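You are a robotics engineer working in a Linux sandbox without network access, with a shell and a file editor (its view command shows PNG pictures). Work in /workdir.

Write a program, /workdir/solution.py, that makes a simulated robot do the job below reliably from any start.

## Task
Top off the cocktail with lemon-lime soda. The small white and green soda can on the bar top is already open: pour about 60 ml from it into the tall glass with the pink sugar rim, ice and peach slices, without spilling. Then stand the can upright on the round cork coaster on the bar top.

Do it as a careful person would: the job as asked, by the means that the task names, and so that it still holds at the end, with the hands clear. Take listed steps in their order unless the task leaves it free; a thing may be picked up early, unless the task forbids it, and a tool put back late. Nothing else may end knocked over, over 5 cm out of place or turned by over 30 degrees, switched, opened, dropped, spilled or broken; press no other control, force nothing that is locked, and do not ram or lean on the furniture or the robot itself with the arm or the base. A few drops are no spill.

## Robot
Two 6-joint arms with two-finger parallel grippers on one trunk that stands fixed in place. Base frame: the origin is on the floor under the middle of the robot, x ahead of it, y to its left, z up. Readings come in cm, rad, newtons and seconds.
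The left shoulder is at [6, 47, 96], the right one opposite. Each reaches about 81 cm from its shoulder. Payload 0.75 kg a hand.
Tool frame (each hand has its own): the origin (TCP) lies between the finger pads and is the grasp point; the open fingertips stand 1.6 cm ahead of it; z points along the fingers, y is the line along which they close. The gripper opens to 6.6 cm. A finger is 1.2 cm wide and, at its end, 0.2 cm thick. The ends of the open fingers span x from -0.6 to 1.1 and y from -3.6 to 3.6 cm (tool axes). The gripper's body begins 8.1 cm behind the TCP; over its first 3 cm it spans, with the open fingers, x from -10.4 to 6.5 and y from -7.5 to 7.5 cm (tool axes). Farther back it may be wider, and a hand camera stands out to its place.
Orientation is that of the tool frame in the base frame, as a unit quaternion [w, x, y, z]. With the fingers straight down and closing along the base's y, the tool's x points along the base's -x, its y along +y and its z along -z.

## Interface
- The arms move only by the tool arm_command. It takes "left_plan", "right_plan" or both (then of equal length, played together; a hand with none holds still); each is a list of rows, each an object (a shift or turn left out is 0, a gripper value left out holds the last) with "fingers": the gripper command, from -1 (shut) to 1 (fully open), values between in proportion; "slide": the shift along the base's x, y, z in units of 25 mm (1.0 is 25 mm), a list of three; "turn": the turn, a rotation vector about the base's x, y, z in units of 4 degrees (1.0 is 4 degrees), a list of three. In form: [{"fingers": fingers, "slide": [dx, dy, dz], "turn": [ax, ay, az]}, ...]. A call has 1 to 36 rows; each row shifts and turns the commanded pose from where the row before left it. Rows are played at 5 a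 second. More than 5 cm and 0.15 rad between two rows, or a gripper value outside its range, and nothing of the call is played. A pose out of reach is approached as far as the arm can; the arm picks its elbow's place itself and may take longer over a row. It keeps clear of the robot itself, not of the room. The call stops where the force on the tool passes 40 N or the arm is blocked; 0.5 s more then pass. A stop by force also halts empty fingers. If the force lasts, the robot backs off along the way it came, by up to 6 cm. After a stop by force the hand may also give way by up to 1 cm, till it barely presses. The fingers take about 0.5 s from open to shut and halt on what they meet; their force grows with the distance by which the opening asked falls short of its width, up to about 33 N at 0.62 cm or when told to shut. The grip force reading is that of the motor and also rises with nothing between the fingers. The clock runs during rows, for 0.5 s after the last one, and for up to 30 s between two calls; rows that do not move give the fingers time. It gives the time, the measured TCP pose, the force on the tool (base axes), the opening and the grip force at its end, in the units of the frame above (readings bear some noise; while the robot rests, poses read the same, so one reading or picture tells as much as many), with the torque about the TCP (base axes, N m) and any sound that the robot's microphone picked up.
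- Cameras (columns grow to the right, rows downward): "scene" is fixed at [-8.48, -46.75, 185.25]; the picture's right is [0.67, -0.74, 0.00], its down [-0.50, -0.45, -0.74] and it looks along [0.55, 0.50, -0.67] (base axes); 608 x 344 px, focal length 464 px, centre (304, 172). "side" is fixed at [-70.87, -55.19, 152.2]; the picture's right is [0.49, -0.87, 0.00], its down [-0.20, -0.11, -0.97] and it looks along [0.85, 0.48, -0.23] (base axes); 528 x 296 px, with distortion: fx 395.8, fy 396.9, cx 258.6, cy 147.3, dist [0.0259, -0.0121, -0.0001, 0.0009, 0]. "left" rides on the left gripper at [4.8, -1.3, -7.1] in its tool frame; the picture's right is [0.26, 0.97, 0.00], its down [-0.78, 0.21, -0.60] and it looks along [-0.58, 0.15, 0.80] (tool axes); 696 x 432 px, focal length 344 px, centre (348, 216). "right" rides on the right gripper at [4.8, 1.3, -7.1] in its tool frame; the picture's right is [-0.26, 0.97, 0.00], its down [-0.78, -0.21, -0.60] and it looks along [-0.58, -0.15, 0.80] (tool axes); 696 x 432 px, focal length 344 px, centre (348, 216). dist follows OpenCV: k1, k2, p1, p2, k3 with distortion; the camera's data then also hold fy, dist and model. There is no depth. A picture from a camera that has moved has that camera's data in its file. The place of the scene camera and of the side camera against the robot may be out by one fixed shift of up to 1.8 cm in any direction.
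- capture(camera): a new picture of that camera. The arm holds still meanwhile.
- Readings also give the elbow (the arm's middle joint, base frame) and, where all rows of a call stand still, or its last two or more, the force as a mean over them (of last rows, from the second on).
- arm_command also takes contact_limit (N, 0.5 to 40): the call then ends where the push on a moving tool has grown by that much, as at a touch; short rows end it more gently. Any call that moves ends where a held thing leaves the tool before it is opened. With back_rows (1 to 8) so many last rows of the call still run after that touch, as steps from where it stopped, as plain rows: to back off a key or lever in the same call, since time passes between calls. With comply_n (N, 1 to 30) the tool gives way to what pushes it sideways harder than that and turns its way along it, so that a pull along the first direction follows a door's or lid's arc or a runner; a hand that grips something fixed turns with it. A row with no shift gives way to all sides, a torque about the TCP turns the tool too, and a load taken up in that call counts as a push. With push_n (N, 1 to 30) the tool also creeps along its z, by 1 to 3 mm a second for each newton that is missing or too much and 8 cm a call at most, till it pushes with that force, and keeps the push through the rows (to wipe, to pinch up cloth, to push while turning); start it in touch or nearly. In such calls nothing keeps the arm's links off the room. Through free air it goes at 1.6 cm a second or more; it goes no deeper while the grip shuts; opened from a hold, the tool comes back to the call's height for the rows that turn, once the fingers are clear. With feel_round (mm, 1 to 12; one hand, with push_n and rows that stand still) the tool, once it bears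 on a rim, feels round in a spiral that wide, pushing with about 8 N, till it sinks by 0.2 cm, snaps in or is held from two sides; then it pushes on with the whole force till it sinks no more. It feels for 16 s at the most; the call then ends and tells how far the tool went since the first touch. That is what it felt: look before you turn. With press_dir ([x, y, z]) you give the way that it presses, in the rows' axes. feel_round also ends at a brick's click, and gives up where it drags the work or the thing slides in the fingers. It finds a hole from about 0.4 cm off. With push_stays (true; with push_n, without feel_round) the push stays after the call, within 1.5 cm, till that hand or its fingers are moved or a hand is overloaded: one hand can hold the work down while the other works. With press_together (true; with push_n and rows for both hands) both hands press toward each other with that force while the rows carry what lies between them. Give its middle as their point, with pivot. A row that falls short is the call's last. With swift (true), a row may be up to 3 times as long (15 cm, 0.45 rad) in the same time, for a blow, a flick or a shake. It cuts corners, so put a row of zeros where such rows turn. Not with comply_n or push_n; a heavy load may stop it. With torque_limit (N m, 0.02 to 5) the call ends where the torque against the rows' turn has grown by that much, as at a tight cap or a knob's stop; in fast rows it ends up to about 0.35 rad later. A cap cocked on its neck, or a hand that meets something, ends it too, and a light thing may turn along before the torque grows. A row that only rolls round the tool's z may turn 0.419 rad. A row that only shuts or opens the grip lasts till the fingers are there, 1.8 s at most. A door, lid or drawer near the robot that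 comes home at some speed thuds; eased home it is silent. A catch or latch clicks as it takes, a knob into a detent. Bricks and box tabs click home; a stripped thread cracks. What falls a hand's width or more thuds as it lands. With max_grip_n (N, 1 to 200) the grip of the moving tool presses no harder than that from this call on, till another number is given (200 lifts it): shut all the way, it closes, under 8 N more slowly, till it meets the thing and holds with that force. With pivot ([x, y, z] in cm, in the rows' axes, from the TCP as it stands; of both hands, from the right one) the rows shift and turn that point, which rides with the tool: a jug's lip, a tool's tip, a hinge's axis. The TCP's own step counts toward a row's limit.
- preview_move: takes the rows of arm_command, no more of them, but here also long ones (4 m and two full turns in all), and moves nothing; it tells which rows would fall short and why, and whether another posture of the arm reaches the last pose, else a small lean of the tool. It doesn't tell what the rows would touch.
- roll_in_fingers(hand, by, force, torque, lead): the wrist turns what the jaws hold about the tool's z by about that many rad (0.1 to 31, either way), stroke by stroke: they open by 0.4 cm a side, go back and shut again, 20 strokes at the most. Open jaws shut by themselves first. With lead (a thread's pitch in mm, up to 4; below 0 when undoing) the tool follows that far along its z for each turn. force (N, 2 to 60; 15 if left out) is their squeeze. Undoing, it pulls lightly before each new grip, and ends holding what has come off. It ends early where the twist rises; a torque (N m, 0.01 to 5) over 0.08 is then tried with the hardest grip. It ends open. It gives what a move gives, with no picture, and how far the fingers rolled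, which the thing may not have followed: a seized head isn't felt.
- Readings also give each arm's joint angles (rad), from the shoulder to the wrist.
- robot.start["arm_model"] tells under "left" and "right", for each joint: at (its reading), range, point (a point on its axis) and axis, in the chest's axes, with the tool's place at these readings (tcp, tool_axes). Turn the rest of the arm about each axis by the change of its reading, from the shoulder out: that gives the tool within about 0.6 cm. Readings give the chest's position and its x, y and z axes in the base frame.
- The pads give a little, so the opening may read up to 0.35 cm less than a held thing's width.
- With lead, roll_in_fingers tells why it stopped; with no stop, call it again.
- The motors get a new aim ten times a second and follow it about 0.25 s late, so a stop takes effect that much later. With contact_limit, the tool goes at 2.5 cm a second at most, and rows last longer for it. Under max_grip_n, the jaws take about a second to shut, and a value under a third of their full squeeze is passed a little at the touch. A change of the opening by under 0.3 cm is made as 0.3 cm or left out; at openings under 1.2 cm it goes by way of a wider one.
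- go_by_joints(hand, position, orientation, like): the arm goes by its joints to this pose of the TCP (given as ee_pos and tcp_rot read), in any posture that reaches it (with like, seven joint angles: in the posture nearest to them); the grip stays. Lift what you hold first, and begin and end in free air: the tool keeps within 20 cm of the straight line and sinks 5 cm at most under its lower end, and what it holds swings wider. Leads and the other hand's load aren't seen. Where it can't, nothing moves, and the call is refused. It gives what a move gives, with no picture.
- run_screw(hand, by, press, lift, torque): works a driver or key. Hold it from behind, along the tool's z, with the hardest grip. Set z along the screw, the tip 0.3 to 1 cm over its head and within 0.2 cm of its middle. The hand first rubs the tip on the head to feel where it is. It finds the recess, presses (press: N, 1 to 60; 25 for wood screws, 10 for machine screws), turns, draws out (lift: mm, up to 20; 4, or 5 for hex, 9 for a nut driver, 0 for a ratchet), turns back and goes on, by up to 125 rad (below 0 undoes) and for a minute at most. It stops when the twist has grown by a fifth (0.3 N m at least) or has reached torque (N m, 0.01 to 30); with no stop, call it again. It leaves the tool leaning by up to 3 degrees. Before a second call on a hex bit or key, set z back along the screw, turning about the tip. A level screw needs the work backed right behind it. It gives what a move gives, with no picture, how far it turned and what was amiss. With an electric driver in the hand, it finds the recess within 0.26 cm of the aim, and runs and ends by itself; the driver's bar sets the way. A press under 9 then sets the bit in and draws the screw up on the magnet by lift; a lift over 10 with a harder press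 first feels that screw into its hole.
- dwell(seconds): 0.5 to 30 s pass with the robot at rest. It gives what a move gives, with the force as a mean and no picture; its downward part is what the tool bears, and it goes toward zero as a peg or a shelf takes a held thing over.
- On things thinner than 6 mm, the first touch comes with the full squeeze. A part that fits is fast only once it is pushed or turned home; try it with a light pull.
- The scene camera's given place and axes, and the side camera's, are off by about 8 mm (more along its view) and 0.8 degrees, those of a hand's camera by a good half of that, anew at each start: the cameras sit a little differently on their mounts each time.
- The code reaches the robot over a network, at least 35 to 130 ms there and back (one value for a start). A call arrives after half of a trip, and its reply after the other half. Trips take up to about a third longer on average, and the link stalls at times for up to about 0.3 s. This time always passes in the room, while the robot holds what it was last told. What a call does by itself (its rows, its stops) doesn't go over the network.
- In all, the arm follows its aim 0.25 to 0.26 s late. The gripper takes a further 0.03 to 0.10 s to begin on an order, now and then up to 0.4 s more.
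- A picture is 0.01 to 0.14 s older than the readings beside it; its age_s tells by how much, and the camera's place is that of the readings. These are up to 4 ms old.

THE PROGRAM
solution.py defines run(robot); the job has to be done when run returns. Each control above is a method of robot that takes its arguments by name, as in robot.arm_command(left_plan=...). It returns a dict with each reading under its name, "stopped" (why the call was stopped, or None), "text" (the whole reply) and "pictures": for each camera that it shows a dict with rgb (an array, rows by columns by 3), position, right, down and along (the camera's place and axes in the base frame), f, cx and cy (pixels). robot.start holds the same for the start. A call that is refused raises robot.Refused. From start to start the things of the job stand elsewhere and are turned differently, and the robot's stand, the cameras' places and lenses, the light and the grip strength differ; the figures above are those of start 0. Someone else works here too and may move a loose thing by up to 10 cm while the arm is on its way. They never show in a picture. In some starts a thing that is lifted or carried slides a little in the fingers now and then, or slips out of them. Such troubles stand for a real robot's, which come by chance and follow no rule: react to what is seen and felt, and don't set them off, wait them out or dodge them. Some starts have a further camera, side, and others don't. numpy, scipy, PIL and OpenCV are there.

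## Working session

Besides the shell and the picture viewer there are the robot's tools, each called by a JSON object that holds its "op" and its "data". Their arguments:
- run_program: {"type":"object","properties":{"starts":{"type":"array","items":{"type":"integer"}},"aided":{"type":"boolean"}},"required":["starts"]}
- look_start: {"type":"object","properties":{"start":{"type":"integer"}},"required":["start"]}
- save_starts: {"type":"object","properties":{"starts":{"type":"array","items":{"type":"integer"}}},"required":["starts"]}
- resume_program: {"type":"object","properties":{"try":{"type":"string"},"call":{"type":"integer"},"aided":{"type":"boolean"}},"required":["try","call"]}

Start 0 reads:
clock: 0.0
left_ee_pos: [30.03, 46.98, 115.82]
left_tcp_rot: [-0.004, -0.001, 1.0, 0.001]
left_contact_force: [-0.4, 0.5, -0.3]
left_wrist_torque: [-0.04, 0.0, 0.02]
left_grip_width: 6.59
left_grasp_force: 0.2
left_joint angles: [0.002, -0.337, 0.0, 1.585, -0.002, 1.901, 0.002]
left_elbow: [1.7, 47.0, 126.32]
right_ee_pos: [30.07, -46.98, 115.83]
right_tcp_rot: [-0.003, 0.001, 1.0, 0.0]
right_contact_force: [-0.1, -0.6, -0.3]
right_wrist_torque: [-0.02, 0.0, -0.02]
right_grip_width: 6.59
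right_grasp_force: 0.0
right_joint angles: [0.002, -0.335, 0.0, 1.585, 0.0, 1.901, 0.002]
right_elbow: [1.7, -47.02, 126.3]
chest position: [0.0, -0.0, 96.01]
chest axes: [[1.0, 0.0, 0.0], [0.0, 1.0, 0.0], [0.0, 0.0, 1.0]]
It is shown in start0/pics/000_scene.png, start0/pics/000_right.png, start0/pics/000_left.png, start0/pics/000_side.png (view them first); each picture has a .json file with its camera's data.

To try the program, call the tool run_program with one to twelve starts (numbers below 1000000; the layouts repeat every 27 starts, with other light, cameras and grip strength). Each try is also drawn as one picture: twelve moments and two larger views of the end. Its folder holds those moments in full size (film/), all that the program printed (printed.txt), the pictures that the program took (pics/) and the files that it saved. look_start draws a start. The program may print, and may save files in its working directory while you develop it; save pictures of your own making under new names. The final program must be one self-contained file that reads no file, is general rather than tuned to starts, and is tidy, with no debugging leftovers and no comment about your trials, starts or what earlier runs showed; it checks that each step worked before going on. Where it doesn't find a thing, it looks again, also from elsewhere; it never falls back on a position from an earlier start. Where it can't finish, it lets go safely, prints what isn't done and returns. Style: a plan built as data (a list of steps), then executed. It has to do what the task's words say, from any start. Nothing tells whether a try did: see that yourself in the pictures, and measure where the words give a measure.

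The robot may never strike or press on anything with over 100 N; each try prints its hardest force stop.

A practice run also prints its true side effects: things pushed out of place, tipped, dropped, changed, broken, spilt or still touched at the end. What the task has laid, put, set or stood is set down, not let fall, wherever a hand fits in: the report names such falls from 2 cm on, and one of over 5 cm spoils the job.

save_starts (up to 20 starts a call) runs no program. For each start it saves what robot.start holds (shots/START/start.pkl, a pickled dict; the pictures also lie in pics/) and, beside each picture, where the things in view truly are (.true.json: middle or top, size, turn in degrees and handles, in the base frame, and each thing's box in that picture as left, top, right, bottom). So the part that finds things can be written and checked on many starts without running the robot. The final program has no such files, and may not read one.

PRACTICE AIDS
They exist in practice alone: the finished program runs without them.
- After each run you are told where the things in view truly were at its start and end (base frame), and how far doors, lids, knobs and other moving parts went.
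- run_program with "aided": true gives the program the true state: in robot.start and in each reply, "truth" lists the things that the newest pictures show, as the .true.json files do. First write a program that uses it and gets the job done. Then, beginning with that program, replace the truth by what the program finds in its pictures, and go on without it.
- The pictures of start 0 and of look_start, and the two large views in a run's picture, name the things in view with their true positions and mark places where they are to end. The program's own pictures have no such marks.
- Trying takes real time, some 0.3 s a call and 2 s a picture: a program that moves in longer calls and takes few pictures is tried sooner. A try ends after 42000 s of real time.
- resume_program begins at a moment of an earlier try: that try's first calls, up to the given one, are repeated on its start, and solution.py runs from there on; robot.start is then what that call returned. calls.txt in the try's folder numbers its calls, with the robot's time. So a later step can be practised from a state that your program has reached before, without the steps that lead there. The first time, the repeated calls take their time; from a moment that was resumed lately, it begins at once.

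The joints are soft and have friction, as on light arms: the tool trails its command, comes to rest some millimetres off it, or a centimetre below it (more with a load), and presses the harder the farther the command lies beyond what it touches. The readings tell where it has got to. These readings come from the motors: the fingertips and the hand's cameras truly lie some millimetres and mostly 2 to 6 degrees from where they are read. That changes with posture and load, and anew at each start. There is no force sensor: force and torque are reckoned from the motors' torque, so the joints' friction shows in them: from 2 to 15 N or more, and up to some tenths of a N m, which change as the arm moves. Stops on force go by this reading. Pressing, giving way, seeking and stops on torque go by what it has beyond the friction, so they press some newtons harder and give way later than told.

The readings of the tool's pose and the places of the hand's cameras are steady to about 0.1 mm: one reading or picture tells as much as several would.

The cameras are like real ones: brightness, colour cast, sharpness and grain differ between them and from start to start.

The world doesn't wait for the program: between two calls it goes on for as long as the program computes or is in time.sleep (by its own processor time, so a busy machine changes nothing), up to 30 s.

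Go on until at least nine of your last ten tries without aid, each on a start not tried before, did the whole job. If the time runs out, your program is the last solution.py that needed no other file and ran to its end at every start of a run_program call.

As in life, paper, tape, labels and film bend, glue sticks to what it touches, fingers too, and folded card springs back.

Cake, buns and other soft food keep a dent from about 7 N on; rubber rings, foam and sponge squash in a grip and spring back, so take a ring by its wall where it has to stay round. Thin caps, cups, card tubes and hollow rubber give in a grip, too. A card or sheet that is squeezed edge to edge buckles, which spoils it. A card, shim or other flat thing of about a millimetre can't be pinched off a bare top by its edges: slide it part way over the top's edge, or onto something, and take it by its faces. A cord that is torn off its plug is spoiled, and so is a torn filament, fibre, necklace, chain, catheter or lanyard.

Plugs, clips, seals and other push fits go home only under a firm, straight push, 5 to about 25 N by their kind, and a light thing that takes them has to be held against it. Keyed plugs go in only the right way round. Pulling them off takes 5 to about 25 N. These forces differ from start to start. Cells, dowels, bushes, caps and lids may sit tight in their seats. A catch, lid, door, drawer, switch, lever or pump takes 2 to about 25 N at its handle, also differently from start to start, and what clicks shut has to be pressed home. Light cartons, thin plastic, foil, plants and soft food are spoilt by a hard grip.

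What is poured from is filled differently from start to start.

```bash
cd /workdir; ls -laR . | head -50; cat start0/pics/*.json; nproc; python3 -V; pip list 2>/dev/null
```

```text
.:
total 16
drwxr-xr-x  4 agent agent 4096 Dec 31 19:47 .
drwxr-xr-x 22 root  root  4096 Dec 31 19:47 ..
drwxr-xr-x  2 agent agent 4096 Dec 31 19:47 pics
drwxr-xr-x  3 agent agent 4096 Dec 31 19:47 start0

./pics:
total 8
drwxr-xr-x 2 agent agent 4096 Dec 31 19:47 .
drwxr-xr-x 4 agent agent 4096 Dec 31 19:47 ..

./start0:
total 12
drwxr-xr-x 3 agent agent 4096 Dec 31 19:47 .
drwxr-xr-x 4 agent agent 4096 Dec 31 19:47 ..
drwxr-xr-x 2 agent agent 4096 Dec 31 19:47 pics

./start0/pics:
total 1252
drwxr-xr-x 2 agent agent   4096 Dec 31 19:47 .
drwxr-xr-x 3 agent agent   4096 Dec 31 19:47 ..
-rw-r--r-- 1 agent agent    195 Jan  1  1970 000_left.json
-rw-r--r-- 1 agent agent 353480 Jan  1  1970 000_left.png
-rw-r--r-- 1 agent agent    196 Jan  1  1970 000_right.json
-rw-r--r-- 1 agent agent 310935 Jan  1  1970 000_right.png
-rw-r--r-- 1 agent agent    197 Jan  1  1970 000_scene.json
-rw-r--r-- 1 agent agent 327757 Jan  1  1970 000_scene.png
-rw-r--r-- 1 agent agent    276 Jan  1  1970 000_side.json
-rw-r--r-- 1 agent agent 253961 Jan  1  1970 000_side.png
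{"position": [25.29, 45.72, 122.88], "right": [-0.2592, 0.9658, 0.0017], "down": [0.7782, 0.2077, 0.5927], "along": [0.5721, 0.155, -0.8054], "f": 343.6, "cx": 348.0, "cy": 216.0, "age_s": 0.024}{"position": [25.31, -45.7, 122.96], "right": [0.2562, 0.9666, -0.003], "down": [0.7788, -0.2046, 0.593], "along": [0.5725, -0.1542, -0.8053], "f": 343.6, "cx": 348.0, "cy": 216.0, "age_s": 0.044}{"position": [-8.48, -46.75, 185.25], "right": [0.6679, -0.7443, 0.0], "down": [-0.4996, -0.4483, -0.7412], "along": [0.5517, 0.4951, -0.6712], "f": 463.7, "cx": 304.0, "cy": 172.0, "age_s": 0.093}{"position": [-70.87, -55.19, 152.2], "right": [0.4907, -0.8713, 0.0], "down": [-0.2029, -0.1143, -0.9725], "along": [0.8474, 0.4772, -0.2328], "f": 395.8, "cx": 258.6, "cy": 147.3, "fy": 396.9, "dist": [0.0259, -0.0121, -0.0001, 0.0009, 0], "model": "radial", "age_s": 0.046}2
Python 3.13.15
```

View /workdir/start0/pics/000_scene.png

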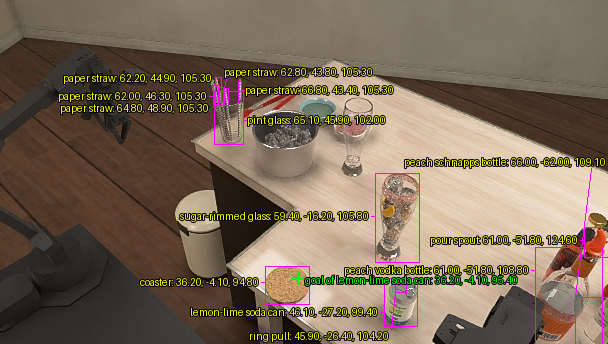

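View /workdir/start0/pics/000_right.png

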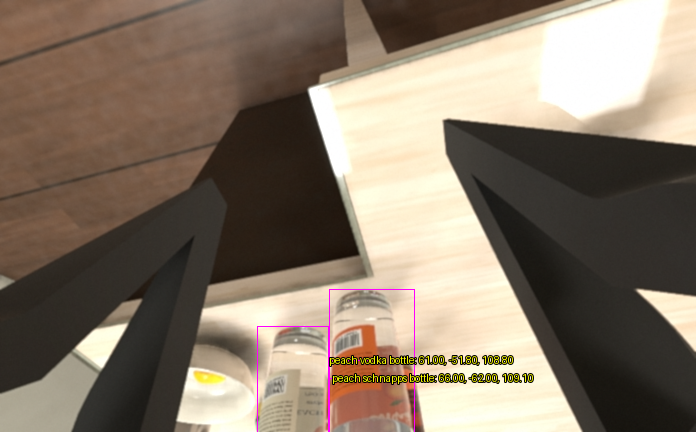

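View /workdir/start0/pics/000_left.png

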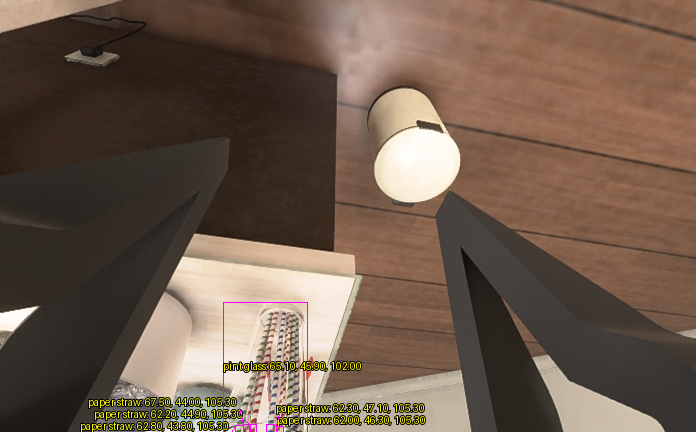

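View /workdir/start0/pics/000_side.png

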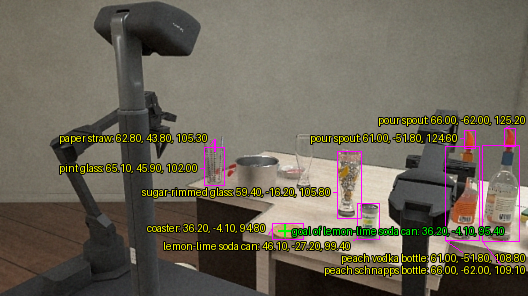

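{"op": "save_starts", "data": {"starts": [0,1,2,3,4,5,6,7,8,9,10,11,12,13,14,15,16,17,18,19]}}

```text
shots/0: start.pkl, pics/000_scene.true.json, pics/000_right.true.json, pics/000_left.true.json, pics/000_side.true.json
shots/1: start.pkl, pics/000_scene.true.json, pics/000_right.true.json, pics/000_left.true.json, pics/000_side.true.json
shots/2: start.pkl, pics/000_scene.true.json, pics/000_right.true.json, pics/000_left.true.json, pics/000_side.true.json
shots/3: start.pkl, pics/000_scene.true.json, pics/000_right.true.json, pics/000_left.true.json, pics/000_side.true.json
shots/4: start.pkl, pics/000_scene.true.json, pics/000_right.true.json, pics/000_left.true.json, pics/000_side.true.json
shots/5: start.pkl, pics/000_scene.true.json, pics/000_right.true.json, pics/000_left.true.json, pics/000_side.true.json
shots/6: start.pkl, pics/000_scene.true.json, pics/000_right.true.json, pics/000_left.true.json, pics/000_side.true.json
shots/7: start.pkl, pics/000_scene.true.json, pics/000_right.true.json, pics/000_left.true.json, pics/000_side.true.json
shots/8: start.pkl, pics/000_scene.true.json, pics/000_right.true.json, pics/000_left.true.json, pics/000_side.true.json
shots/9: start.pkl, pics/000_scene.true.json, pics/000_right.true.json, pics/000_left.true.json, pics/000_side.true.json
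shots/10: start.pkl, pics/000_scene.true.json, pics/000_right.true.json, pics/000_left.true.json, pics/000_side.true.json
shots/11: start.pkl, pics/000_scene.true.json, pics/000_right.true.json, pics/000_left.true.json, pics/000_side.true.json
shots/12: start.pkl, pics/000_scene.true.json, pics/000_right.true.json, pics/000_left.true.json, pics/000_side.true.json
shots/13: start.pkl, pics/000_scene.true.json, pics/000_right.true.json, pics/000_left.true.json, pics/000_side.true.json
shots/14: start.pkl, pics/000_scene.true.json, pics/000_right.true.json, pics/000_left.true.json, pics/000_side.true.json
shots/15: start.pkl, pics/000_scene.true.json, pics/000_right.true.json, pics/000_left.true.json, pics/000_side.true.json
shots/16: start.pkl, pics/000_scene.true.json, pics/000_right.true.json, pics/000_left.true.json, pics/000_side.true.json
shots/17: start.pkl, pics/000_scene.true.json, pics/000_right.true.json, pics/000_left.true.json, pics/000_side.true.json
shots/18: start.pkl, pics/000_scene.true.json, pics/000_right.true.json, pics/000_left.true.json, pics/000_side.true.json
shots/19: start.pkl, pics/000_scene.true.json, pics/000_right.true.json, pics/000_left.true.json, pics/000_side.true.json
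```

{"op": "save_starts", "data": {"starts": [20,21,22,23,24,25,26,27,28,29,30,31,32,33,34,35,36,37,38,39]}}

```text
shots/20: start.pkl, pics/000_scene.true.json, pics/000_right.true.json, pics/000_left.true.json, pics/000_side.true.json
shots/21: start.pkl, pics/000_scene.true.json, pics/000_right.true.json, pics/000_left.true.json, pics/000_side.true.json
shots/22: start.pkl, pics/000_scene.true.json, pics/000_right.true.json, pics/000_left.true.json, pics/000_side.true.json
shots/23: start.pkl, pics/000_scene.true.json, pics/000_right.true.json, pics/000_left.true.json, pics/000_side.true.json
shots/24: start.pkl, pics/000_scene.true.json, pics/000_right.true.json, pics/000_left.true.json, pics/000_side.true.json
shots/25: start.pkl, pics/000_scene.true.json, pics/000_right.true.json, pics/000_left.true.json, pics/000_side.true.json
shots/26: start.pkl, pics/000_scene.true.json, pics/000_right.true.json, pics/000_left.true.json, pics/000_side.true.json
shots/27: start.pkl, pics/000_scene.true.json, pics/000_right.true.json, pics/000_left.true.json, pics/000_side.true.json
shots/28: start.pkl, pics/000_scene.true.json, pics/000_right.true.json, pics/000_left.true.json, pics/000_side.true.json
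shots/29: start.pkl, pics/000_scene.true.json, pics/000_right.true.json, pics/000_left.true.json, pics/000_side.true.json
shots/30: start.pkl, pics/000_scene.true.json, pics/000_right.true.json, pics/000_left.true.json, pics/000_side.true.json
shots/31: start.pkl, pics/000_scene.true.json, pics/000_right.true.json, pics/000_left.true.json, pics/000_side.true.json
shots/32: start.pkl, pics/000_scene.true.json, pics/000_right.true.json, pics/000_left.true.json, pics/000_side.true.json
shots/33: start.pkl, pics/000_scene.true.json, pics/000_right.true.json, pics/000_left.true.json, pics/000_side.true.json
shots/34: start.pkl, pics/000_scene.true.json, pics/000_right.true.json, pics/000_left.true.json, pics/000_side.true.json
shots/35: start.pkl, pics/000_scene.true.json, pics/000_right.true.json, pics/000_left.true.json, pics/000_side.true.json
shots/36: start.pkl, pics/000_scene.true.json, pics/000_right.true.json, pics/000_left.true.json, pics/000_side.true.json
shots/37: start.pkl, pics/000_scene.true.json, pics/000_right.true.json, pics/000_left.true.json, pics/000_side.true.json
shots/38: start.pkl, pics/000_scene.true.json, pics/000_right.true.json, pics/000_left.true.json, pics/000_side.true.json
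shots/39: start.pkl, pics/000_scene.true.json, pics/000_right.true.json, pics/000_left.true.json, pics/000_side.true.json
```

```bash
cd /workdir; mkdir -p tools view; cat > tools/summ.py <<'E'
import pickle, json, glob, sys, numpy as np
for s in range(int(sys.argv[1]),int(sys.argv[2])):
    d=pickle.load(open(f'shots/{s}/start.pkl','rb'))
    T={}
    for f in glob.glob(f'shots/{s}/pics/*.true.json'):
        for t in json.load(open(f))['things']:
            T.setdefault(t['name'],t)
    def g(n): 
        t=T.get(n); return (t['centre'],t.get('size'),t.get('yaw')) if t else None
    print(s,'can',g('lemon-lime soda can'),'gl',g('sugar-rimmed glass'),'co',g('coaster'),'z',T['coaster']['foot_top_z'][0] if 'coaster' in T else None)
    p=d['pictures']['scene']
    print('     R',d['right_ee_pos'],d['chest position'],'cam',p['position'],p['f'],p['rgb'].shape,list(d['pictures']), 'vod',T.get('peach vodka bottle',{}).get('centre'),T.get('peach schnapps bottle',{}).get('centre'))
E
python3 tools/summ.py 0 40
```

```text
0 can ([46.1, -27.2, 99.4], [5.7, 5.7, 9.9], -78.0) gl ([59.4, -16.2, 105.8], [7.9, 7.9, 22.6], 90.0) co ([36.2, -4.1, 94.8], [10.0, 10.0, 0.6], 170.0) z 94.5
     R [30.07, -46.98, 115.83] [0.0, -0.0, 96.01] cam [ -8.48 -46.75 185.25] 463.7 (344, 608, 3) ['scene', 'right', 'left', 'side'] vod [61.0, -51.8, 108.8] [66.0, -62.0, 109.1]
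1 can ([35.7, -16.2, 99.4], [5.7, 5.7, 9.9], 162.0) gl ([54.4, -16.2, 105.8], [7.9, 7.9, 22.6], 90.0) co ([45.5, 4.7, 94.8], [10.0, 10.0, 0.6], -95.0) z 94.5
     R [30.04, -47.0, 115.85] [0.0, 0.0, 96.01] cam [  6.99  57.5  186.75] 284.7 (344, 608, 3) ['scene', 'right', 'left', 'side'] vod [56.0, -51.8, 108.8] None
2 can ([44.6, -34.4, 99.4], [5.7, 5.7, 9.9], -164.0) gl ([54.4, -21.2, 105.8], [7.9, 7.9, 22.6], 90.0) co ([33.6, -1.5, 94.8], [10.0, 10.0, 0.6], 73.0) z 94.5
     R [30.02, -47.03, 115.91] [-0.0, -0.01, 95.99] cam [ 55.66  50.61 195.04] 472.6 (344, 608, 3) ['scene', 'right', 'left', 'side'] vod [56.0, -56.8, 108.8] None
3 can ([33.4, -6.0, 99.4], [5.7, 5.7, 9.9], -24.0) gl ([54.4, 13.8, 105.8], [7.9, 7.9, 22.6], 90.0) co ([41.6, 26.3, 94.8], [10.0, 10.0, 0.6], 66.0) z 94.5
     R [30.05, -47.04, 115.86] [0.02, -0.0, 95.98] cam [ 41.62 -70.88 178.15] 472.6 (344, 608, 3) ['scene', 'right', 'left', 'side'] vod [56.0, -21.8, 108.8] [61.0, -32.0, 109.1]
4 can ([36.8, -28.8, 99.4], [5.7, 5.7, 9.9], -70.0) gl ([54.4, -26.2, 105.8], [7.9, 7.9, 22.6], 90.0) co ([42.2, -5.1, 94.8], [10.0, 10.0, 0.6], -150.0) z 94.5
     R [30.06, -47.07, 115.86] [-0.0, 0.0, 96.0] cam [-12.44 -35.01 190.93] 472.6 (344, 608, 3) ['scene', 'right', 'left', 'side'] vod [56.0, -61.8, 108.8] None
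5 can ([34.5, -22.5, 99.4], [5.7, 5.7, 9.9], -125.0) gl ([54.4, -16.2, 105.8], [7.9, 7.9, 22.6], 90.0) co ([48.1, 0.9, 94.8], [10.0, 10.0, 0.6], 86.0) z 94.5
     R [30.04, -47.05, 115.84] [0.0, -0.01, 96.01] cam [ -3.14  70.3  165.72] 331.5 (344, 608, 3) ['scene', 'right', 'left', 'side'] vod [56.0, -51.8, 108.8] None
6 can ([41.9, -18.1, 99.4], [5.7, 5.7, 9.9], 113.0) gl ([54.4, -16.2, 105.8], [7.9, 7.9, 22.6], 90.0) co ([31.5, -7.5, 94.8], [10.0, 10.0, 0.6], -89.0) z 94.5
     R [30.06, -47.03, 115.85] [0.01, -0.01, 96.01] cam [  8.66 -66.65 178.67] 348.3 (344, 608, 3) ['scene', 'right', 'left', 'side'] vod [56.0, -51.8, 108.8] None
7 can ([43.1, -13.2, 99.4], [5.7, 5.7, 9.9], -158.0) gl ([62.4, -21.6, 105.8], [7.9, 7.9, 22.6], 45.0) co ([62.4, 1.1, 94.8], [10.0, 10.0, 0.6], -131.0) z 94.5
     R [29.28, -41.08, 115.8] [0.0, 0.0, 96.01] cam [ 91.46  90.08 189.39] 472.6 (344, 608, 3) ['scene', 'right', 'left', 'side'] vod [38.3, -47.9, 108.8] [34.6, -58.7, 109.1]
8 can ([53.7, -0.6, 99.4], [5.7, 5.7, 9.9], -144.0) gl ([64.0, 20.0, 105.8], [7.9, 7.9, 22.6], 135.0) co ([50.5, 15.8, 94.8], [10.0, 10.0, 0.6], 150.0) z 94.5
     R [30.04, -47.03, 115.84] [-0.01, 0.01, 96.0] cam [-34.11  48.64 168.54] 472.6 (344, 608, 3) ['scene', 'right', 'left', 'side'] vod None None
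9 can ([42.5, -20.3, 99.4], [5.7, 5.7, 9.9], 89.0) gl ([54.4, -11.2, 105.8], [7.9, 7.9, 22.6], 90.0) co ([40.3, -6.0, 94.8], [10.0, 10.0, 0.6], -38.0) z 94.5
     R [30.08, -46.95, 115.81] [-0.01, 0.01, 95.99] cam [  4.83  56.14 186.26] 297.2 (344, 608, 3) ['scene', 'right', 'left', 'side'] vod [56.0, -46.8, 108.8] None
10 can ([31.4, -21.7, 99.4], [5.7, 5.7, 9.9], -96.0) gl ([54.4, -16.2, 105.8], [7.9, 7.9, 22.6], 90.0) co ([35.8, 5.9, 94.8], [10.0, 10.0, 0.6], 165.0) z 94.5
     R [30.06, -47.0, 115.85] [0.01, -0.01, 95.98] cam [-41.69 -79.3  184.83] 472.6 (344, 608, 3) ['scene', 'right', 'left', 'side'] vod [56.0, -51.8, 108.8] [61.0, -62.0, 109.1]
11 can ([46.7, -23.6, 99.4], [5.7, 5.7, 9.9], 57.0) gl ([54.4, -11.2, 105.8], [7.9, 7.9, 22.6], 90.0) co ([42.4, 11.0, 94.8], [10.0, 10.0, 0.6], 30.0) z 94.5
     R [30.06, -47.08, 115.83] [0.0, -0.0, 96.0] cam [ 13.59 -87.87 209.43] 472.6 (344, 608, 3) ['scene', 'right', 'left', 'side'] vod [56.0, -46.8, 108.8] [61.0, -57.0, 109.1]
12 can ([35.7, -16.7, 99.4], [5.7, 5.7, 9.9], 173.0) gl ([54.4, -16.2, 105.8], [7.9, 7.9, 22.6], 90.0) co ([41.7, 0.6, 94.8], [10.0, 10.0, 0.6], -15.0) z 94.5
     R [30.07, -46.98, 115.84] [0.0, -0.01, 96.01] cam [130.86  35.11 195.61] 472.6 (344, 608, 3) ['scene', 'right', 'left', 'side'] vod [56.0, -51.8, 108.8] None
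13 can ([37.2, -32.9, 99.4], [5.7, 5.7, 9.9], -29.0) gl ([54.4, -16.2, 105.8], [7.9, 7.9, 22.6], 90.0) co ([49.7, -0.4, 94.8], [10.0, 10.0, 0.6], 84.0) z 94.5
     R [30.01, -47.03, 115.87] [0.01, 0.01, 96.0] cam [120.08  21.6  213.77] 472.6 (344, 608, 3) ['scene', 'right', 'left', 'side'] vod [56.0, -51.8, 108.8] None
14 can ([41.8, -12.8, 99.4], [5.7, 5.7, 9.9], 50.0) gl ([54.4, -11.2, 105.8], [7.9, 7.9, 22.6], 90.0) co ([30.2, -1.7, 94.8], [10.0, 10.0, 0.6], -180.0) z 94.5
     R [30.05, -46.97, 115.83] [0.01, 0.0, 95.99] cam [-47.33 -51.66 205.09] 472.6 (344, 608, 3) ['scene', 'right', 'left', 'side'] vod [56.0, -46.8, 108.8] [61.0, -57.0, 109.1]
15 can ([41.5, -37.4, 99.4], [5.7, 5.7, 9.9], 21.0) gl ([54.4, -16.2, 105.8], [7.9, 7.9, 22.6], 90.0) co ([41.4, 5.1, 94.8], [10.0, 10.0, 0.6], -15.0) z 94.5
     R [30.07, -46.95, 115.84] [0.01, -0.0, 96.0] cam [ 16.42  72.28 173.37] 295.5 (344, 608, 3) ['scene', 'right', 'left', 'side'] vod [56.0, -51.8, 108.8] None
16 can ([32.7, -11.2, 99.4], [5.7, 5.7, 9.9], -22.0) gl ([54.4, -11.2, 105.8], [7.9, 7.9, 22.6], 90.0) co ([42.8, 0.8, 94.8], [10.0, 10.0, 0.6], -172.0) z 94.5
     R [30.06, -47.0, 115.84] [0.01, 0.0, 95.99] cam [ 56.57  63.47 182.88] 328.3 (344, 608, 3) ['scene', 'right', 'left', 'side'] vod [56.0, -46.8, 108.8] None
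17 can ([45.6, -27.8, 99.4], [5.7, 5.7, 9.9], 129.0) gl ([54.4, -11.2, 105.8], [7.9, 7.9, 22.6], 90.0) co ([31.0, 10.7, 94.8], [10.0, 10.0, 0.6], -164.0) z 94.5
     R [30.01, -47.04, 115.81] [0.01, -0.02, 96.0] cam [ 30.18 -59.89 189.95] 436.2 (344, 608, 3) ['scene', 'right', 'left', 'side'] vod [56.0, -46.8, 108.8] None
18 can ([42.9, -13.2, 99.4], [5.7, 5.7, 9.9], 24.0) gl ([54.4, -11.2, 105.8], [7.9, 7.9, 22.6], 90.0) co ([35.4, 6.7, 94.8], [10.0, 10.0, 0.6], 166.0) z 94.5
     R [30.05, -47.04, 115.87] [-0.0, -0.01, 95.99] cam [ 24.42  71.93 176.83] 413.2 (344, 608, 3) ['scene', 'right', 'left', 'side'] vod [56.0, -46.8, 108.8] [61.0, -57.0, 109.1]
19 can ([34.0, -21.5, 99.4], [5.7, 5.7, 9.9], 116.0) gl ([54.4, -16.2, 105.8], [7.9, 7.9, 22.6], 90.0) co ([45.4, -0.3, 94.8], [10.0, 10.0, 0.6], -152.0) z 94.5
     R [30.05, -46.98, 115.81] [-0.01, -0.0, 96.0] cam [-55.05 -63.81 183.36] 472.6 (344, 608, 3) ['scene', 'right', 'left', 'side'] vod [56.0, -51.8, 108.8] [61.0, -62.0, 109.1]
20 can ([33.4, -12.4, 99.4], [5.7, 5.7, 9.9], -5.0) gl ([54.4, -11.2, 105.8], [7.9, 7.9, 22.6], 90.0) co ([39.5, 6.4, 94.8], [10.0, 10.0, 0.6], 164.0) z 94.5
     R [30.06, -47.01, 115.83] [-0.0, 0.0, 96.01] cam [ 93.76  67.9  209.29] 472.6 (344, 608, 3) ['scene', 'right', 'left', 'side'] vod [56.0, -46.8, 108.8] [61.0, -57.0, 109.1]
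21 can ([43.4, -29.5, 99.4], [5.7, 5.7, 9.9], -94.0) gl ([54.4, -11.2, 105.8], [7.9, 7.9, 22.6], 90.0) co ([34.3, -13.4, 94.8], [10.0, 10.0, 0.6], -24.0) z 94.5
     R [30.06, -46.97, 115.84] [-0.02, -0.01, 95.99] cam [-10.82 -28.55 195.7 ] 444.5 (344, 608, 3) ['scene', 'right', 'left', 'side'] vod [56.0, -46.8, 108.8] [61.0, -57.0, 109.1]
22 can ([36.2, -39.0, 99.4], [5.7, 5.7, 9.9], 172.0) gl ([54.4, -11.2, 105.8], [7.9, 7.9, 22.6], 90.0) co ([44.7, 1.8, 94.8], [10.0, 10.0, 0.6], -30.0) z 94.5
     R [30.07, -47.04, 115.83] [0.0, 0.01, 96.01] cam [ 86.31  27.3  192.97] 472.6 (344, 608, 3) ['scene', 'right', 'left', 'side'] vod [56.0, -46.8, 108.8] [61.0, -57.0, 109.1]
23 can ([39.5, -25.7, 99.4], [5.7, 5.7, 9.9], 128.0) gl ([54.4, -16.2, 105.8], [7.9, 7.9, 22.6], 90.0) co ([49.4, -0.4, 94.8], [10.0, 10.0, 0.6], -131.0) z 94.5
     R [30.05, -46.97, 115.8] [0.0, 0.0, 96.02] cam [  8.36  71.95 169.73] 305.4 (344, 608, 3) ['scene', 'right', 'left', 'side'] vod [56.0, -51.8, 108.8] None
24 can ([38.4, -43.4, 99.4], [5.7, 5.7, 9.9], 68.0) gl ([54.4, -21.2, 105.8], [7.9, 7.9, 22.6], 90.0) co ([33.6, -14.7, 94.8], [10.0, 10.0, 0.6], -70.0) z 94.5
     R [30.08, -46.97, 115.89] [-0.0, -0.0, 96.01] cam [ 66.49 109.07 183.97] 472.6 (344, 608, 3) ['scene', 'right', 'left', 'side'] vod [56.0, -56.8, 108.8] None
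25 can ([36.4, -22.1, 99.4], [5.7, 5.7, 9.9], -52.0) gl ([54.4, -21.2, 105.8], [7.9, 7.9, 22.6], 90.0) co ([45.3, -8.2, 94.8], [10.0, 10.0, 0.6], -103.0) z 94.5
     R [30.07, -46.96, 115.78] [0.01, -0.01, 96.02] cam [-34.92 -35.8  166.59] 440.4 (344, 608, 3) ['scene', 'right', 'left', 'side'] vod [56.0, -56.8, 108.8] None
26 can ([48.2, -24.5, 99.4], [5.7, 5.7, 9.9], -18.0) gl ([54.4, -11.2, 105.8], [7.9, 7.9, 22.6], 90.0) co ([35.6, -3.6, 94.8], [10.0, 10.0, 0.6], 134.0) z 94.5
     R [30.05, -47.02, 115.84] [-0.01, -0.01, 96.01] cam [105.81  -2.99 179.13] 472.6 (344, 608, 3) ['scene', 'right', 'left', 'side'] vod [56.0, -46.8, 108.8] None
27 can ([46.1, -27.2, 99.4], [5.7, 5.7, 9.9], -78.0) gl ([59.4, -16.2, 105.8], [7.9, 7.9, 22.6], 90.0) co ([36.2, -4.1, 94.8], [10.0, 10.0, 0.6], 170.0) z 94.5
     R [30.08, -46.99, 115.81] [0.0, -0.02, 95.99] cam [ -7.86 -47.32 185.27] 463.3 (344, 608, 3) ['scene', 'right', 'left', 'side'] vod [61.0, -51.8, 108.8] [66.0, -62.0, 109.1]
28 can ([35.7, -16.2, 99.4], [5.7, 5.7, 9.9], 162.0) gl ([54.4, -16.2, 105.8], [7.9, 7.9, 22.6], 90.0) co ([45.5, 4.7, 94.8], [10.0, 10.0, 0.6], -95.0) z 94.5
     R [30.05, -47.02, 115.85] [0.01, 0.01, 95.99] cam [ 94.4   49.84 168.73] 444.2 (344, 608, 3) ['scene', 'right', 'left', 'side'] vod [56.0, -51.8, 108.8] [61.0, -62.0, 109.1]
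29 can ([44.6, -34.4, 99.4], [5.7, 5.7, 9.9], -164.0) gl ([54.4, -21.2, 105.8], [7.9, 7.9, 22.6], 90.0) co ([33.6, -1.5, 94.8], [10.0, 10.0, 0.6], 73.0) z 94.5
     R [30.01, -47.02, 115.89] [0.02, 0.0, 95.99] cam [ 80.84  68.24 217.61] 472.6 (344, 608, 3) ['scene', 'right', 'left', 'side'] vod [56.0, -56.8, 108.8] None
30 can ([33.4, -6.0, 99.4], [5.7, 5.7, 9.9], -24.0) gl ([54.4, 13.8, 105.8], [7.9, 7.9, 22.6], 90.0) co ([41.6, 26.3, 94.8], [10.0, 10.0, 0.6], 66.0) z 94.5
     R [30.07, -47.06, 115.85] [-0.02, 0.02, 95.98] cam [ 39.82 -69.35 180.29] 472.6 (344, 608, 3) ['scene', 'right', 'left', 'side'] vod [56.0, -21.8, 108.8] [61.0, -32.0, 109.1]
31 can ([36.8, -28.8, 99.4], [5.7, 5.7, 9.9], -70.0) gl ([54.4, -26.2, 105.8], [7.9, 7.9, 22.6], 90.0) co ([42.2, -5.1, 94.8], [10.0, 10.0, 0.6], -150.0) z 94.5
     R [30.05, -47.05, 115.84] [0.01, 0.0, 96.0] cam [-21.5  -27.84 187.02] 459.5 (344, 608, 3) ['scene', 'right', 'left', 'side'] vod [56.0, -61.8, 108.8] None
32 can ([34.5, -22.5, 99.4], [5.7, 5.7, 9.9], -125.0) gl ([54.4, -16.2, 105.8], [7.9, 7.9, 22.6], 90.0) co ([48.1, 0.9, 94.8], [10.0, 10.0, 0.6], 86.0) z 94.5
     R [30.05, -47.05, 115.85] [-0.0, -0.01, 96.0] cam [ 24.42  68.6  181.19] 449.6 (344, 608, 3) ['scene', 'right', 'left', 'side'] vod [56.0, -51.8, 108.8] None
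33 can ([41.9, -18.1, 99.4], [5.7, 5.7, 9.9], 113.0) gl ([54.4, -16.2, 105.8], [7.9, 7.9, 22.6], 90.0) co ([31.5, -7.5, 94.8], [10.0, 10.0, 0.6], -89.0) z 94.5
     R [30.05, -47.03, 115.8] [-0.03, 0.01, 96.0] cam [ 89.54 -12.83 192.23] 472.6 (344, 608, 3) ['scene', 'right', 'left', 'side'] vod [56.0, -51.8, 108.8] None
34 can ([43.1, -13.2, 99.4], [5.7, 5.7, 9.9], -158.0) gl ([62.4, -21.6, 105.8], [7.9, 7.9, 22.6], 45.0) co ([62.4, 1.1, 94.8], [10.0, 10.0, 0.6], -131.0) z 94.5
     R [29.3, -41.08, 115.81] [-0.0, -0.01, 95.99] cam [ 99.16  85.03 189.15] 472.6 (344, 608, 3) ['scene', 'right', 'left', 'side'] vod [38.3, -47.9, 108.8] [34.6, -58.7, 109.1]
35 can ([53.7, -0.6, 99.4], [5.7, 5.7, 9.9], -144.0) gl ([64.0, 20.0, 105.8], [7.9, 7.9, 22.6], 135.0) co ([50.5, 15.8, 94.8], [10.0, 10.0, 0.6], 150.0) z 94.5
     R [30.05, -47.03, 115.83] [0.01, -0.0, 96.0] cam [-16.56  49.14 187.04] 472.6 (344, 608, 3) ['scene', 'right', 'left', 'side'] vod None None
36 can ([42.5, -20.3, 99.4], [5.7, 5.7, 9.9], 89.0) gl ([54.4, -11.2, 105.8], [7.9, 7.9, 22.6], 90.0) co ([40.3, -6.0, 94.8], [10.0, 10.0, 0.6], -38.0) z 94.5
     R [30.07, -46.96, 115.82] [0.02, 0.0, 95.99] cam [ -5.51  95.88 191.76] 459.5 (344, 608, 3) ['scene', 'right', 'left', 'side'] vod [56.0, -46.8, 108.8] None
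37 can ([31.4, -21.7, 99.4], [5.7, 5.7, 9.9], -96.0) gl ([54.4, -16.2, 105.8], [7.9, 7.9, 22.6], 90.0) co ([35.8, 5.9, 94.8], [10.0, 10.0, 0.6], 165.0) z 94.5
     R [30.06, -47.0, 115.84] [-0.02, 0.02, 96.0] cam [-33.75 -40.33 168.55] 418.6 (344, 608, 3) ['scene', 'right', 'left', 'side'] vod [56.0, -51.8, 108.8] [61.0, -62.0, 109.1]
38 can ([46.7, -23.6, 99.4], [5.7, 5.7, 9.9], 57.0) gl ([54.4, -11.2, 105.8], [7.9, 7.9, 22.6], 90.0) co ([42.4, 11.0, 94.8], [10.0, 10.0, 0.6], 30.0) z 94.5
     R [30.07, -47.06, 115.82] [-0.0, -0.02, 96.02] cam [ 40.06 -72.04 177.97] 442.6 (344, 608, 3) ['scene', 'right', 'left', 'side'] vod [56.0, -46.8, 108.8] None
39 can ([35.7, -16.7, 99.4], [5.7, 5.7, 9.9], 173.0) gl ([54.4, -16.2, 105.8], [7.9, 7.9, 22.6], 90.0) co ([41.7, 0.6, 94.8], [10.0, 10.0, 0.6], -15.0) z 94.5
     R [30.06, -46.97, 115.83] [0.01, 0.01, 96.0] cam [ 88.36  10.59 195.24] 472.6 (344, 608, 3) ['scene', 'right', 'left', 'side'] vod [56.0, -51.8, 108.8] None
```

```bash
cd /workdir; cat > tools/mont.py <<'E'
import pickle, sys, numpy as np, cv2
cam=sys.argv[1]; out=sys.argv[2]; ss=[int(a) for a in sys.argv[3:]]
ims=[]
for s in ss:
    d=pickle.load(open(f'shots/{s}/start.pkl','rb'))
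    im=d['pictures'][cam]['rgb'][:,:,::-1].copy()
    im=cv2.resize(im,(608,344)) if cam=='scene' else im
    cv2.putText(im,str(s),(5,20),0,0.7,(0,255,255),2); ims.append(im)
while len(ims)%3: ims.append(ims[0]*0)
cv2.imwrite(out,np.vstack([np.hstack(ims[i:i+3]) for i in range(0,len(ims),3)]))
E
python3 tools/mont.py scene view/m1.png 0 1 2 3 4 5 6 7 8 9 10 11;python3 tools/mont.py scene view/m2.png 12 13 14 15 16 17 18 19 20 21 22 23
```

```text
(no output)
```

View /workdir/view/m1.png

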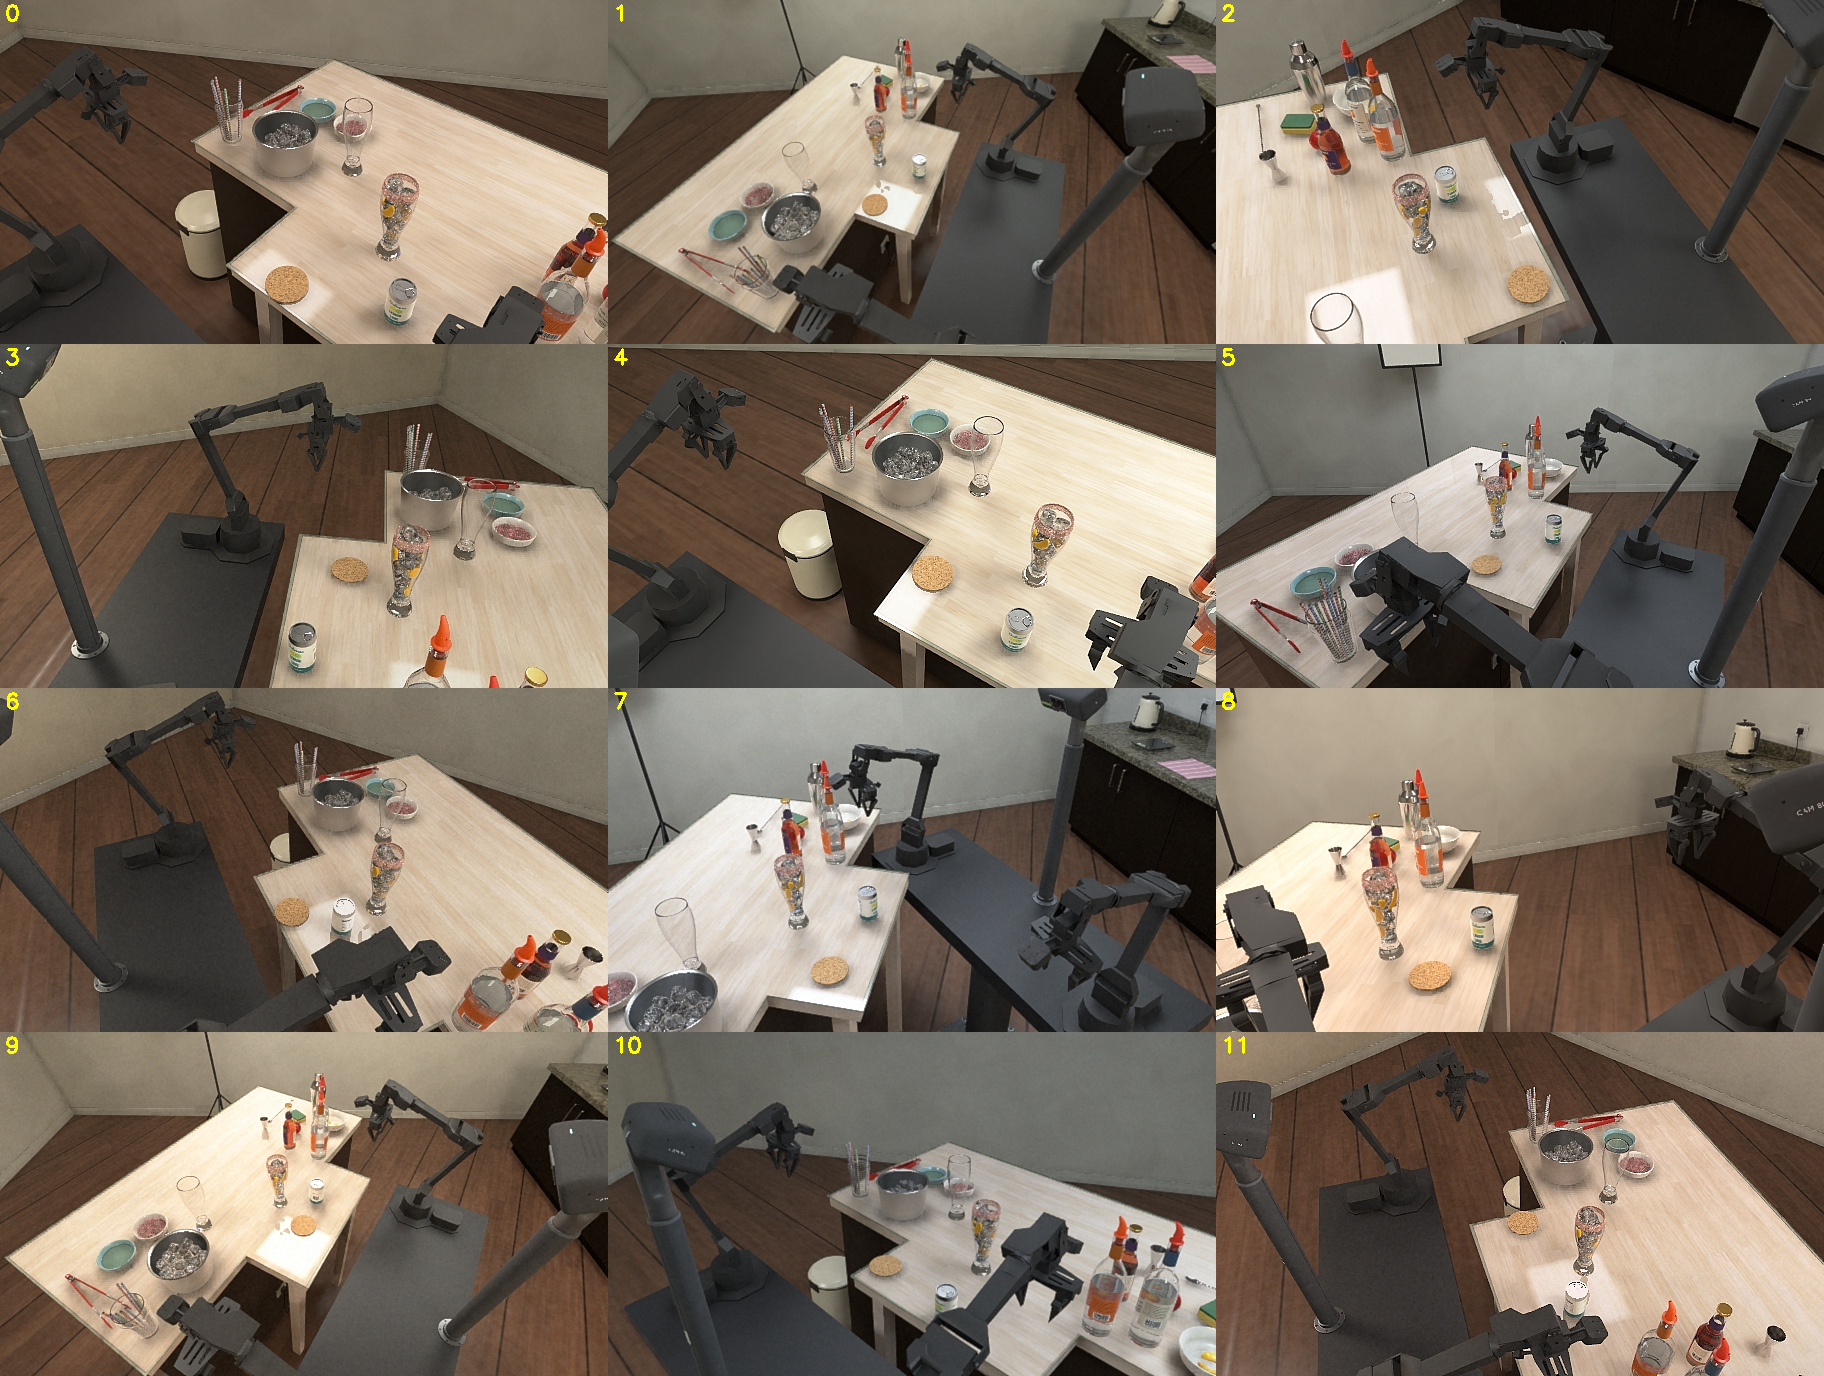

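View /workdir/view/m2.png

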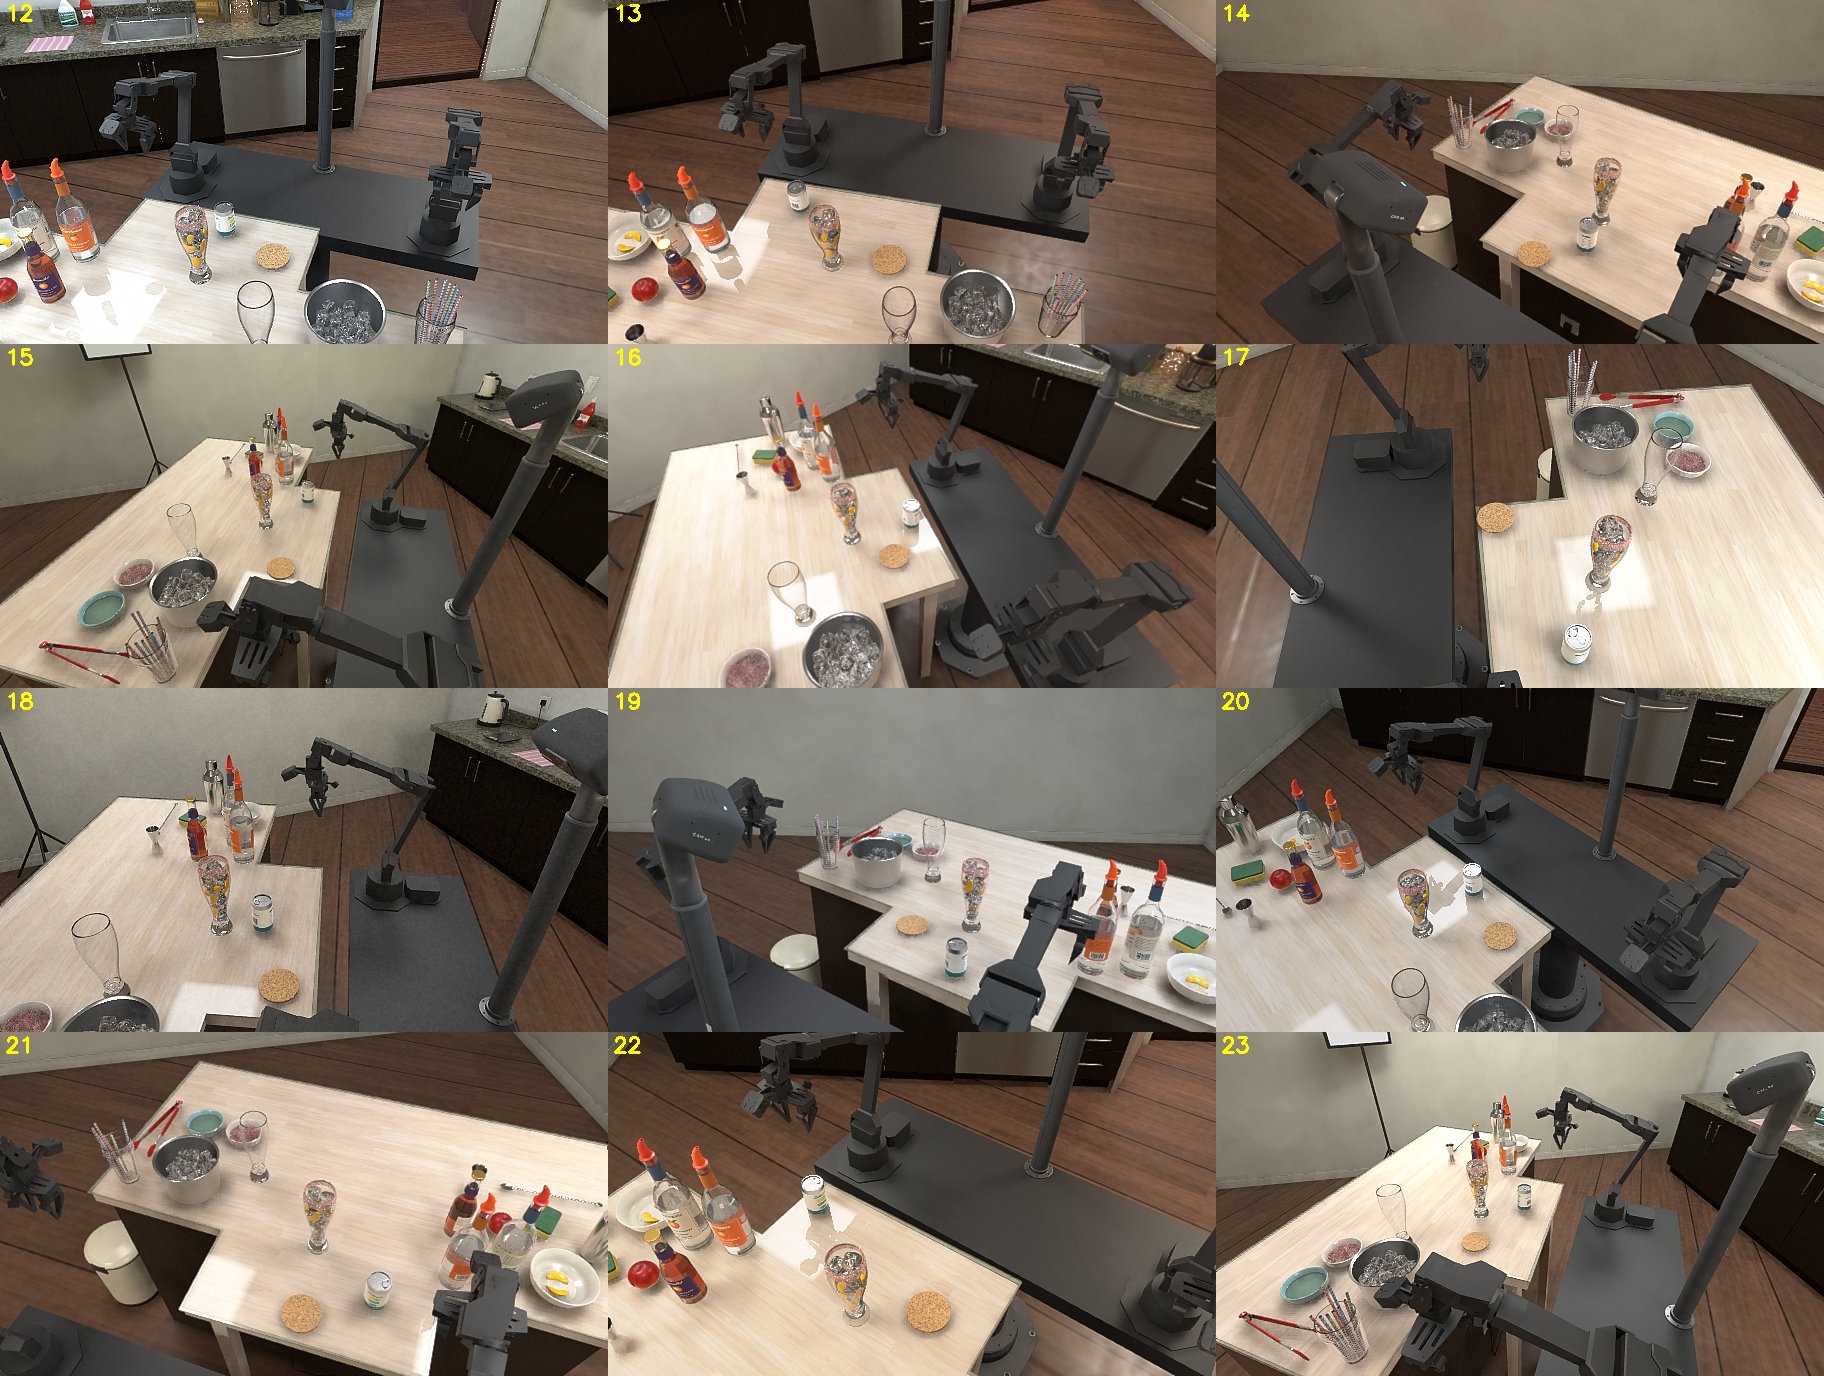

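```bash
cd /workdir; cat > tools/crop.py <<'E'
import pickle, sys, json, numpy as np, cv2
name=sys.argv[1]; out=sys.argv[2]; half=int(sys.argv[3]); ss=[int(a) for a in sys.argv[4:]]
ims=[]
for s in ss:
    d=pickle.load(open(f'shots/{s}/start.pkl','rb'))
    im=d['pictures']['scene']['rgb'][:,:,::-1].copy()
    T={t['name']:t for t in json.load(open(f'shots/{s}/pics/000_scene.true.json'))['things']}
    b=T[name]['box']; c=((b[0]+b[2])/2,(b[1]+b[3])/2)
    cr=cv2.getRectSubPix(im,(2*half,2*half),c)
    cr=cv2.resize(cr,(360,360),interpolation=cv2.INTER_CUBIC)
    cv2.putText(cr,str(s),(5,20),0,0.7,(0,0,255),2); ims.append(cr)
while len(ims)%4: ims.append(ims[0]*0)
cv2.imwrite(out,np.vstack([np.hstack(ims[i:i+4]) for i in range(0,len(ims),4)]))
E
python3 tools/crop.py "lemon-lime soda can" view/c1.png 32 0 3 4 8 17 18 21 22;python3 tools/crop.py "sugar-rimmed glass" view/c2.png 55 0 3 4 8 17 18 21 22
python3 - <<'E'
import cv2,numpy as np
cv2.imwrite('/workdir/view/c.png',np.vstack([cv2.imread('/workdir/view/c1.png'),cv2.imread('/workdir/view/c2.png')]))
E
```

```text
(no output)
```

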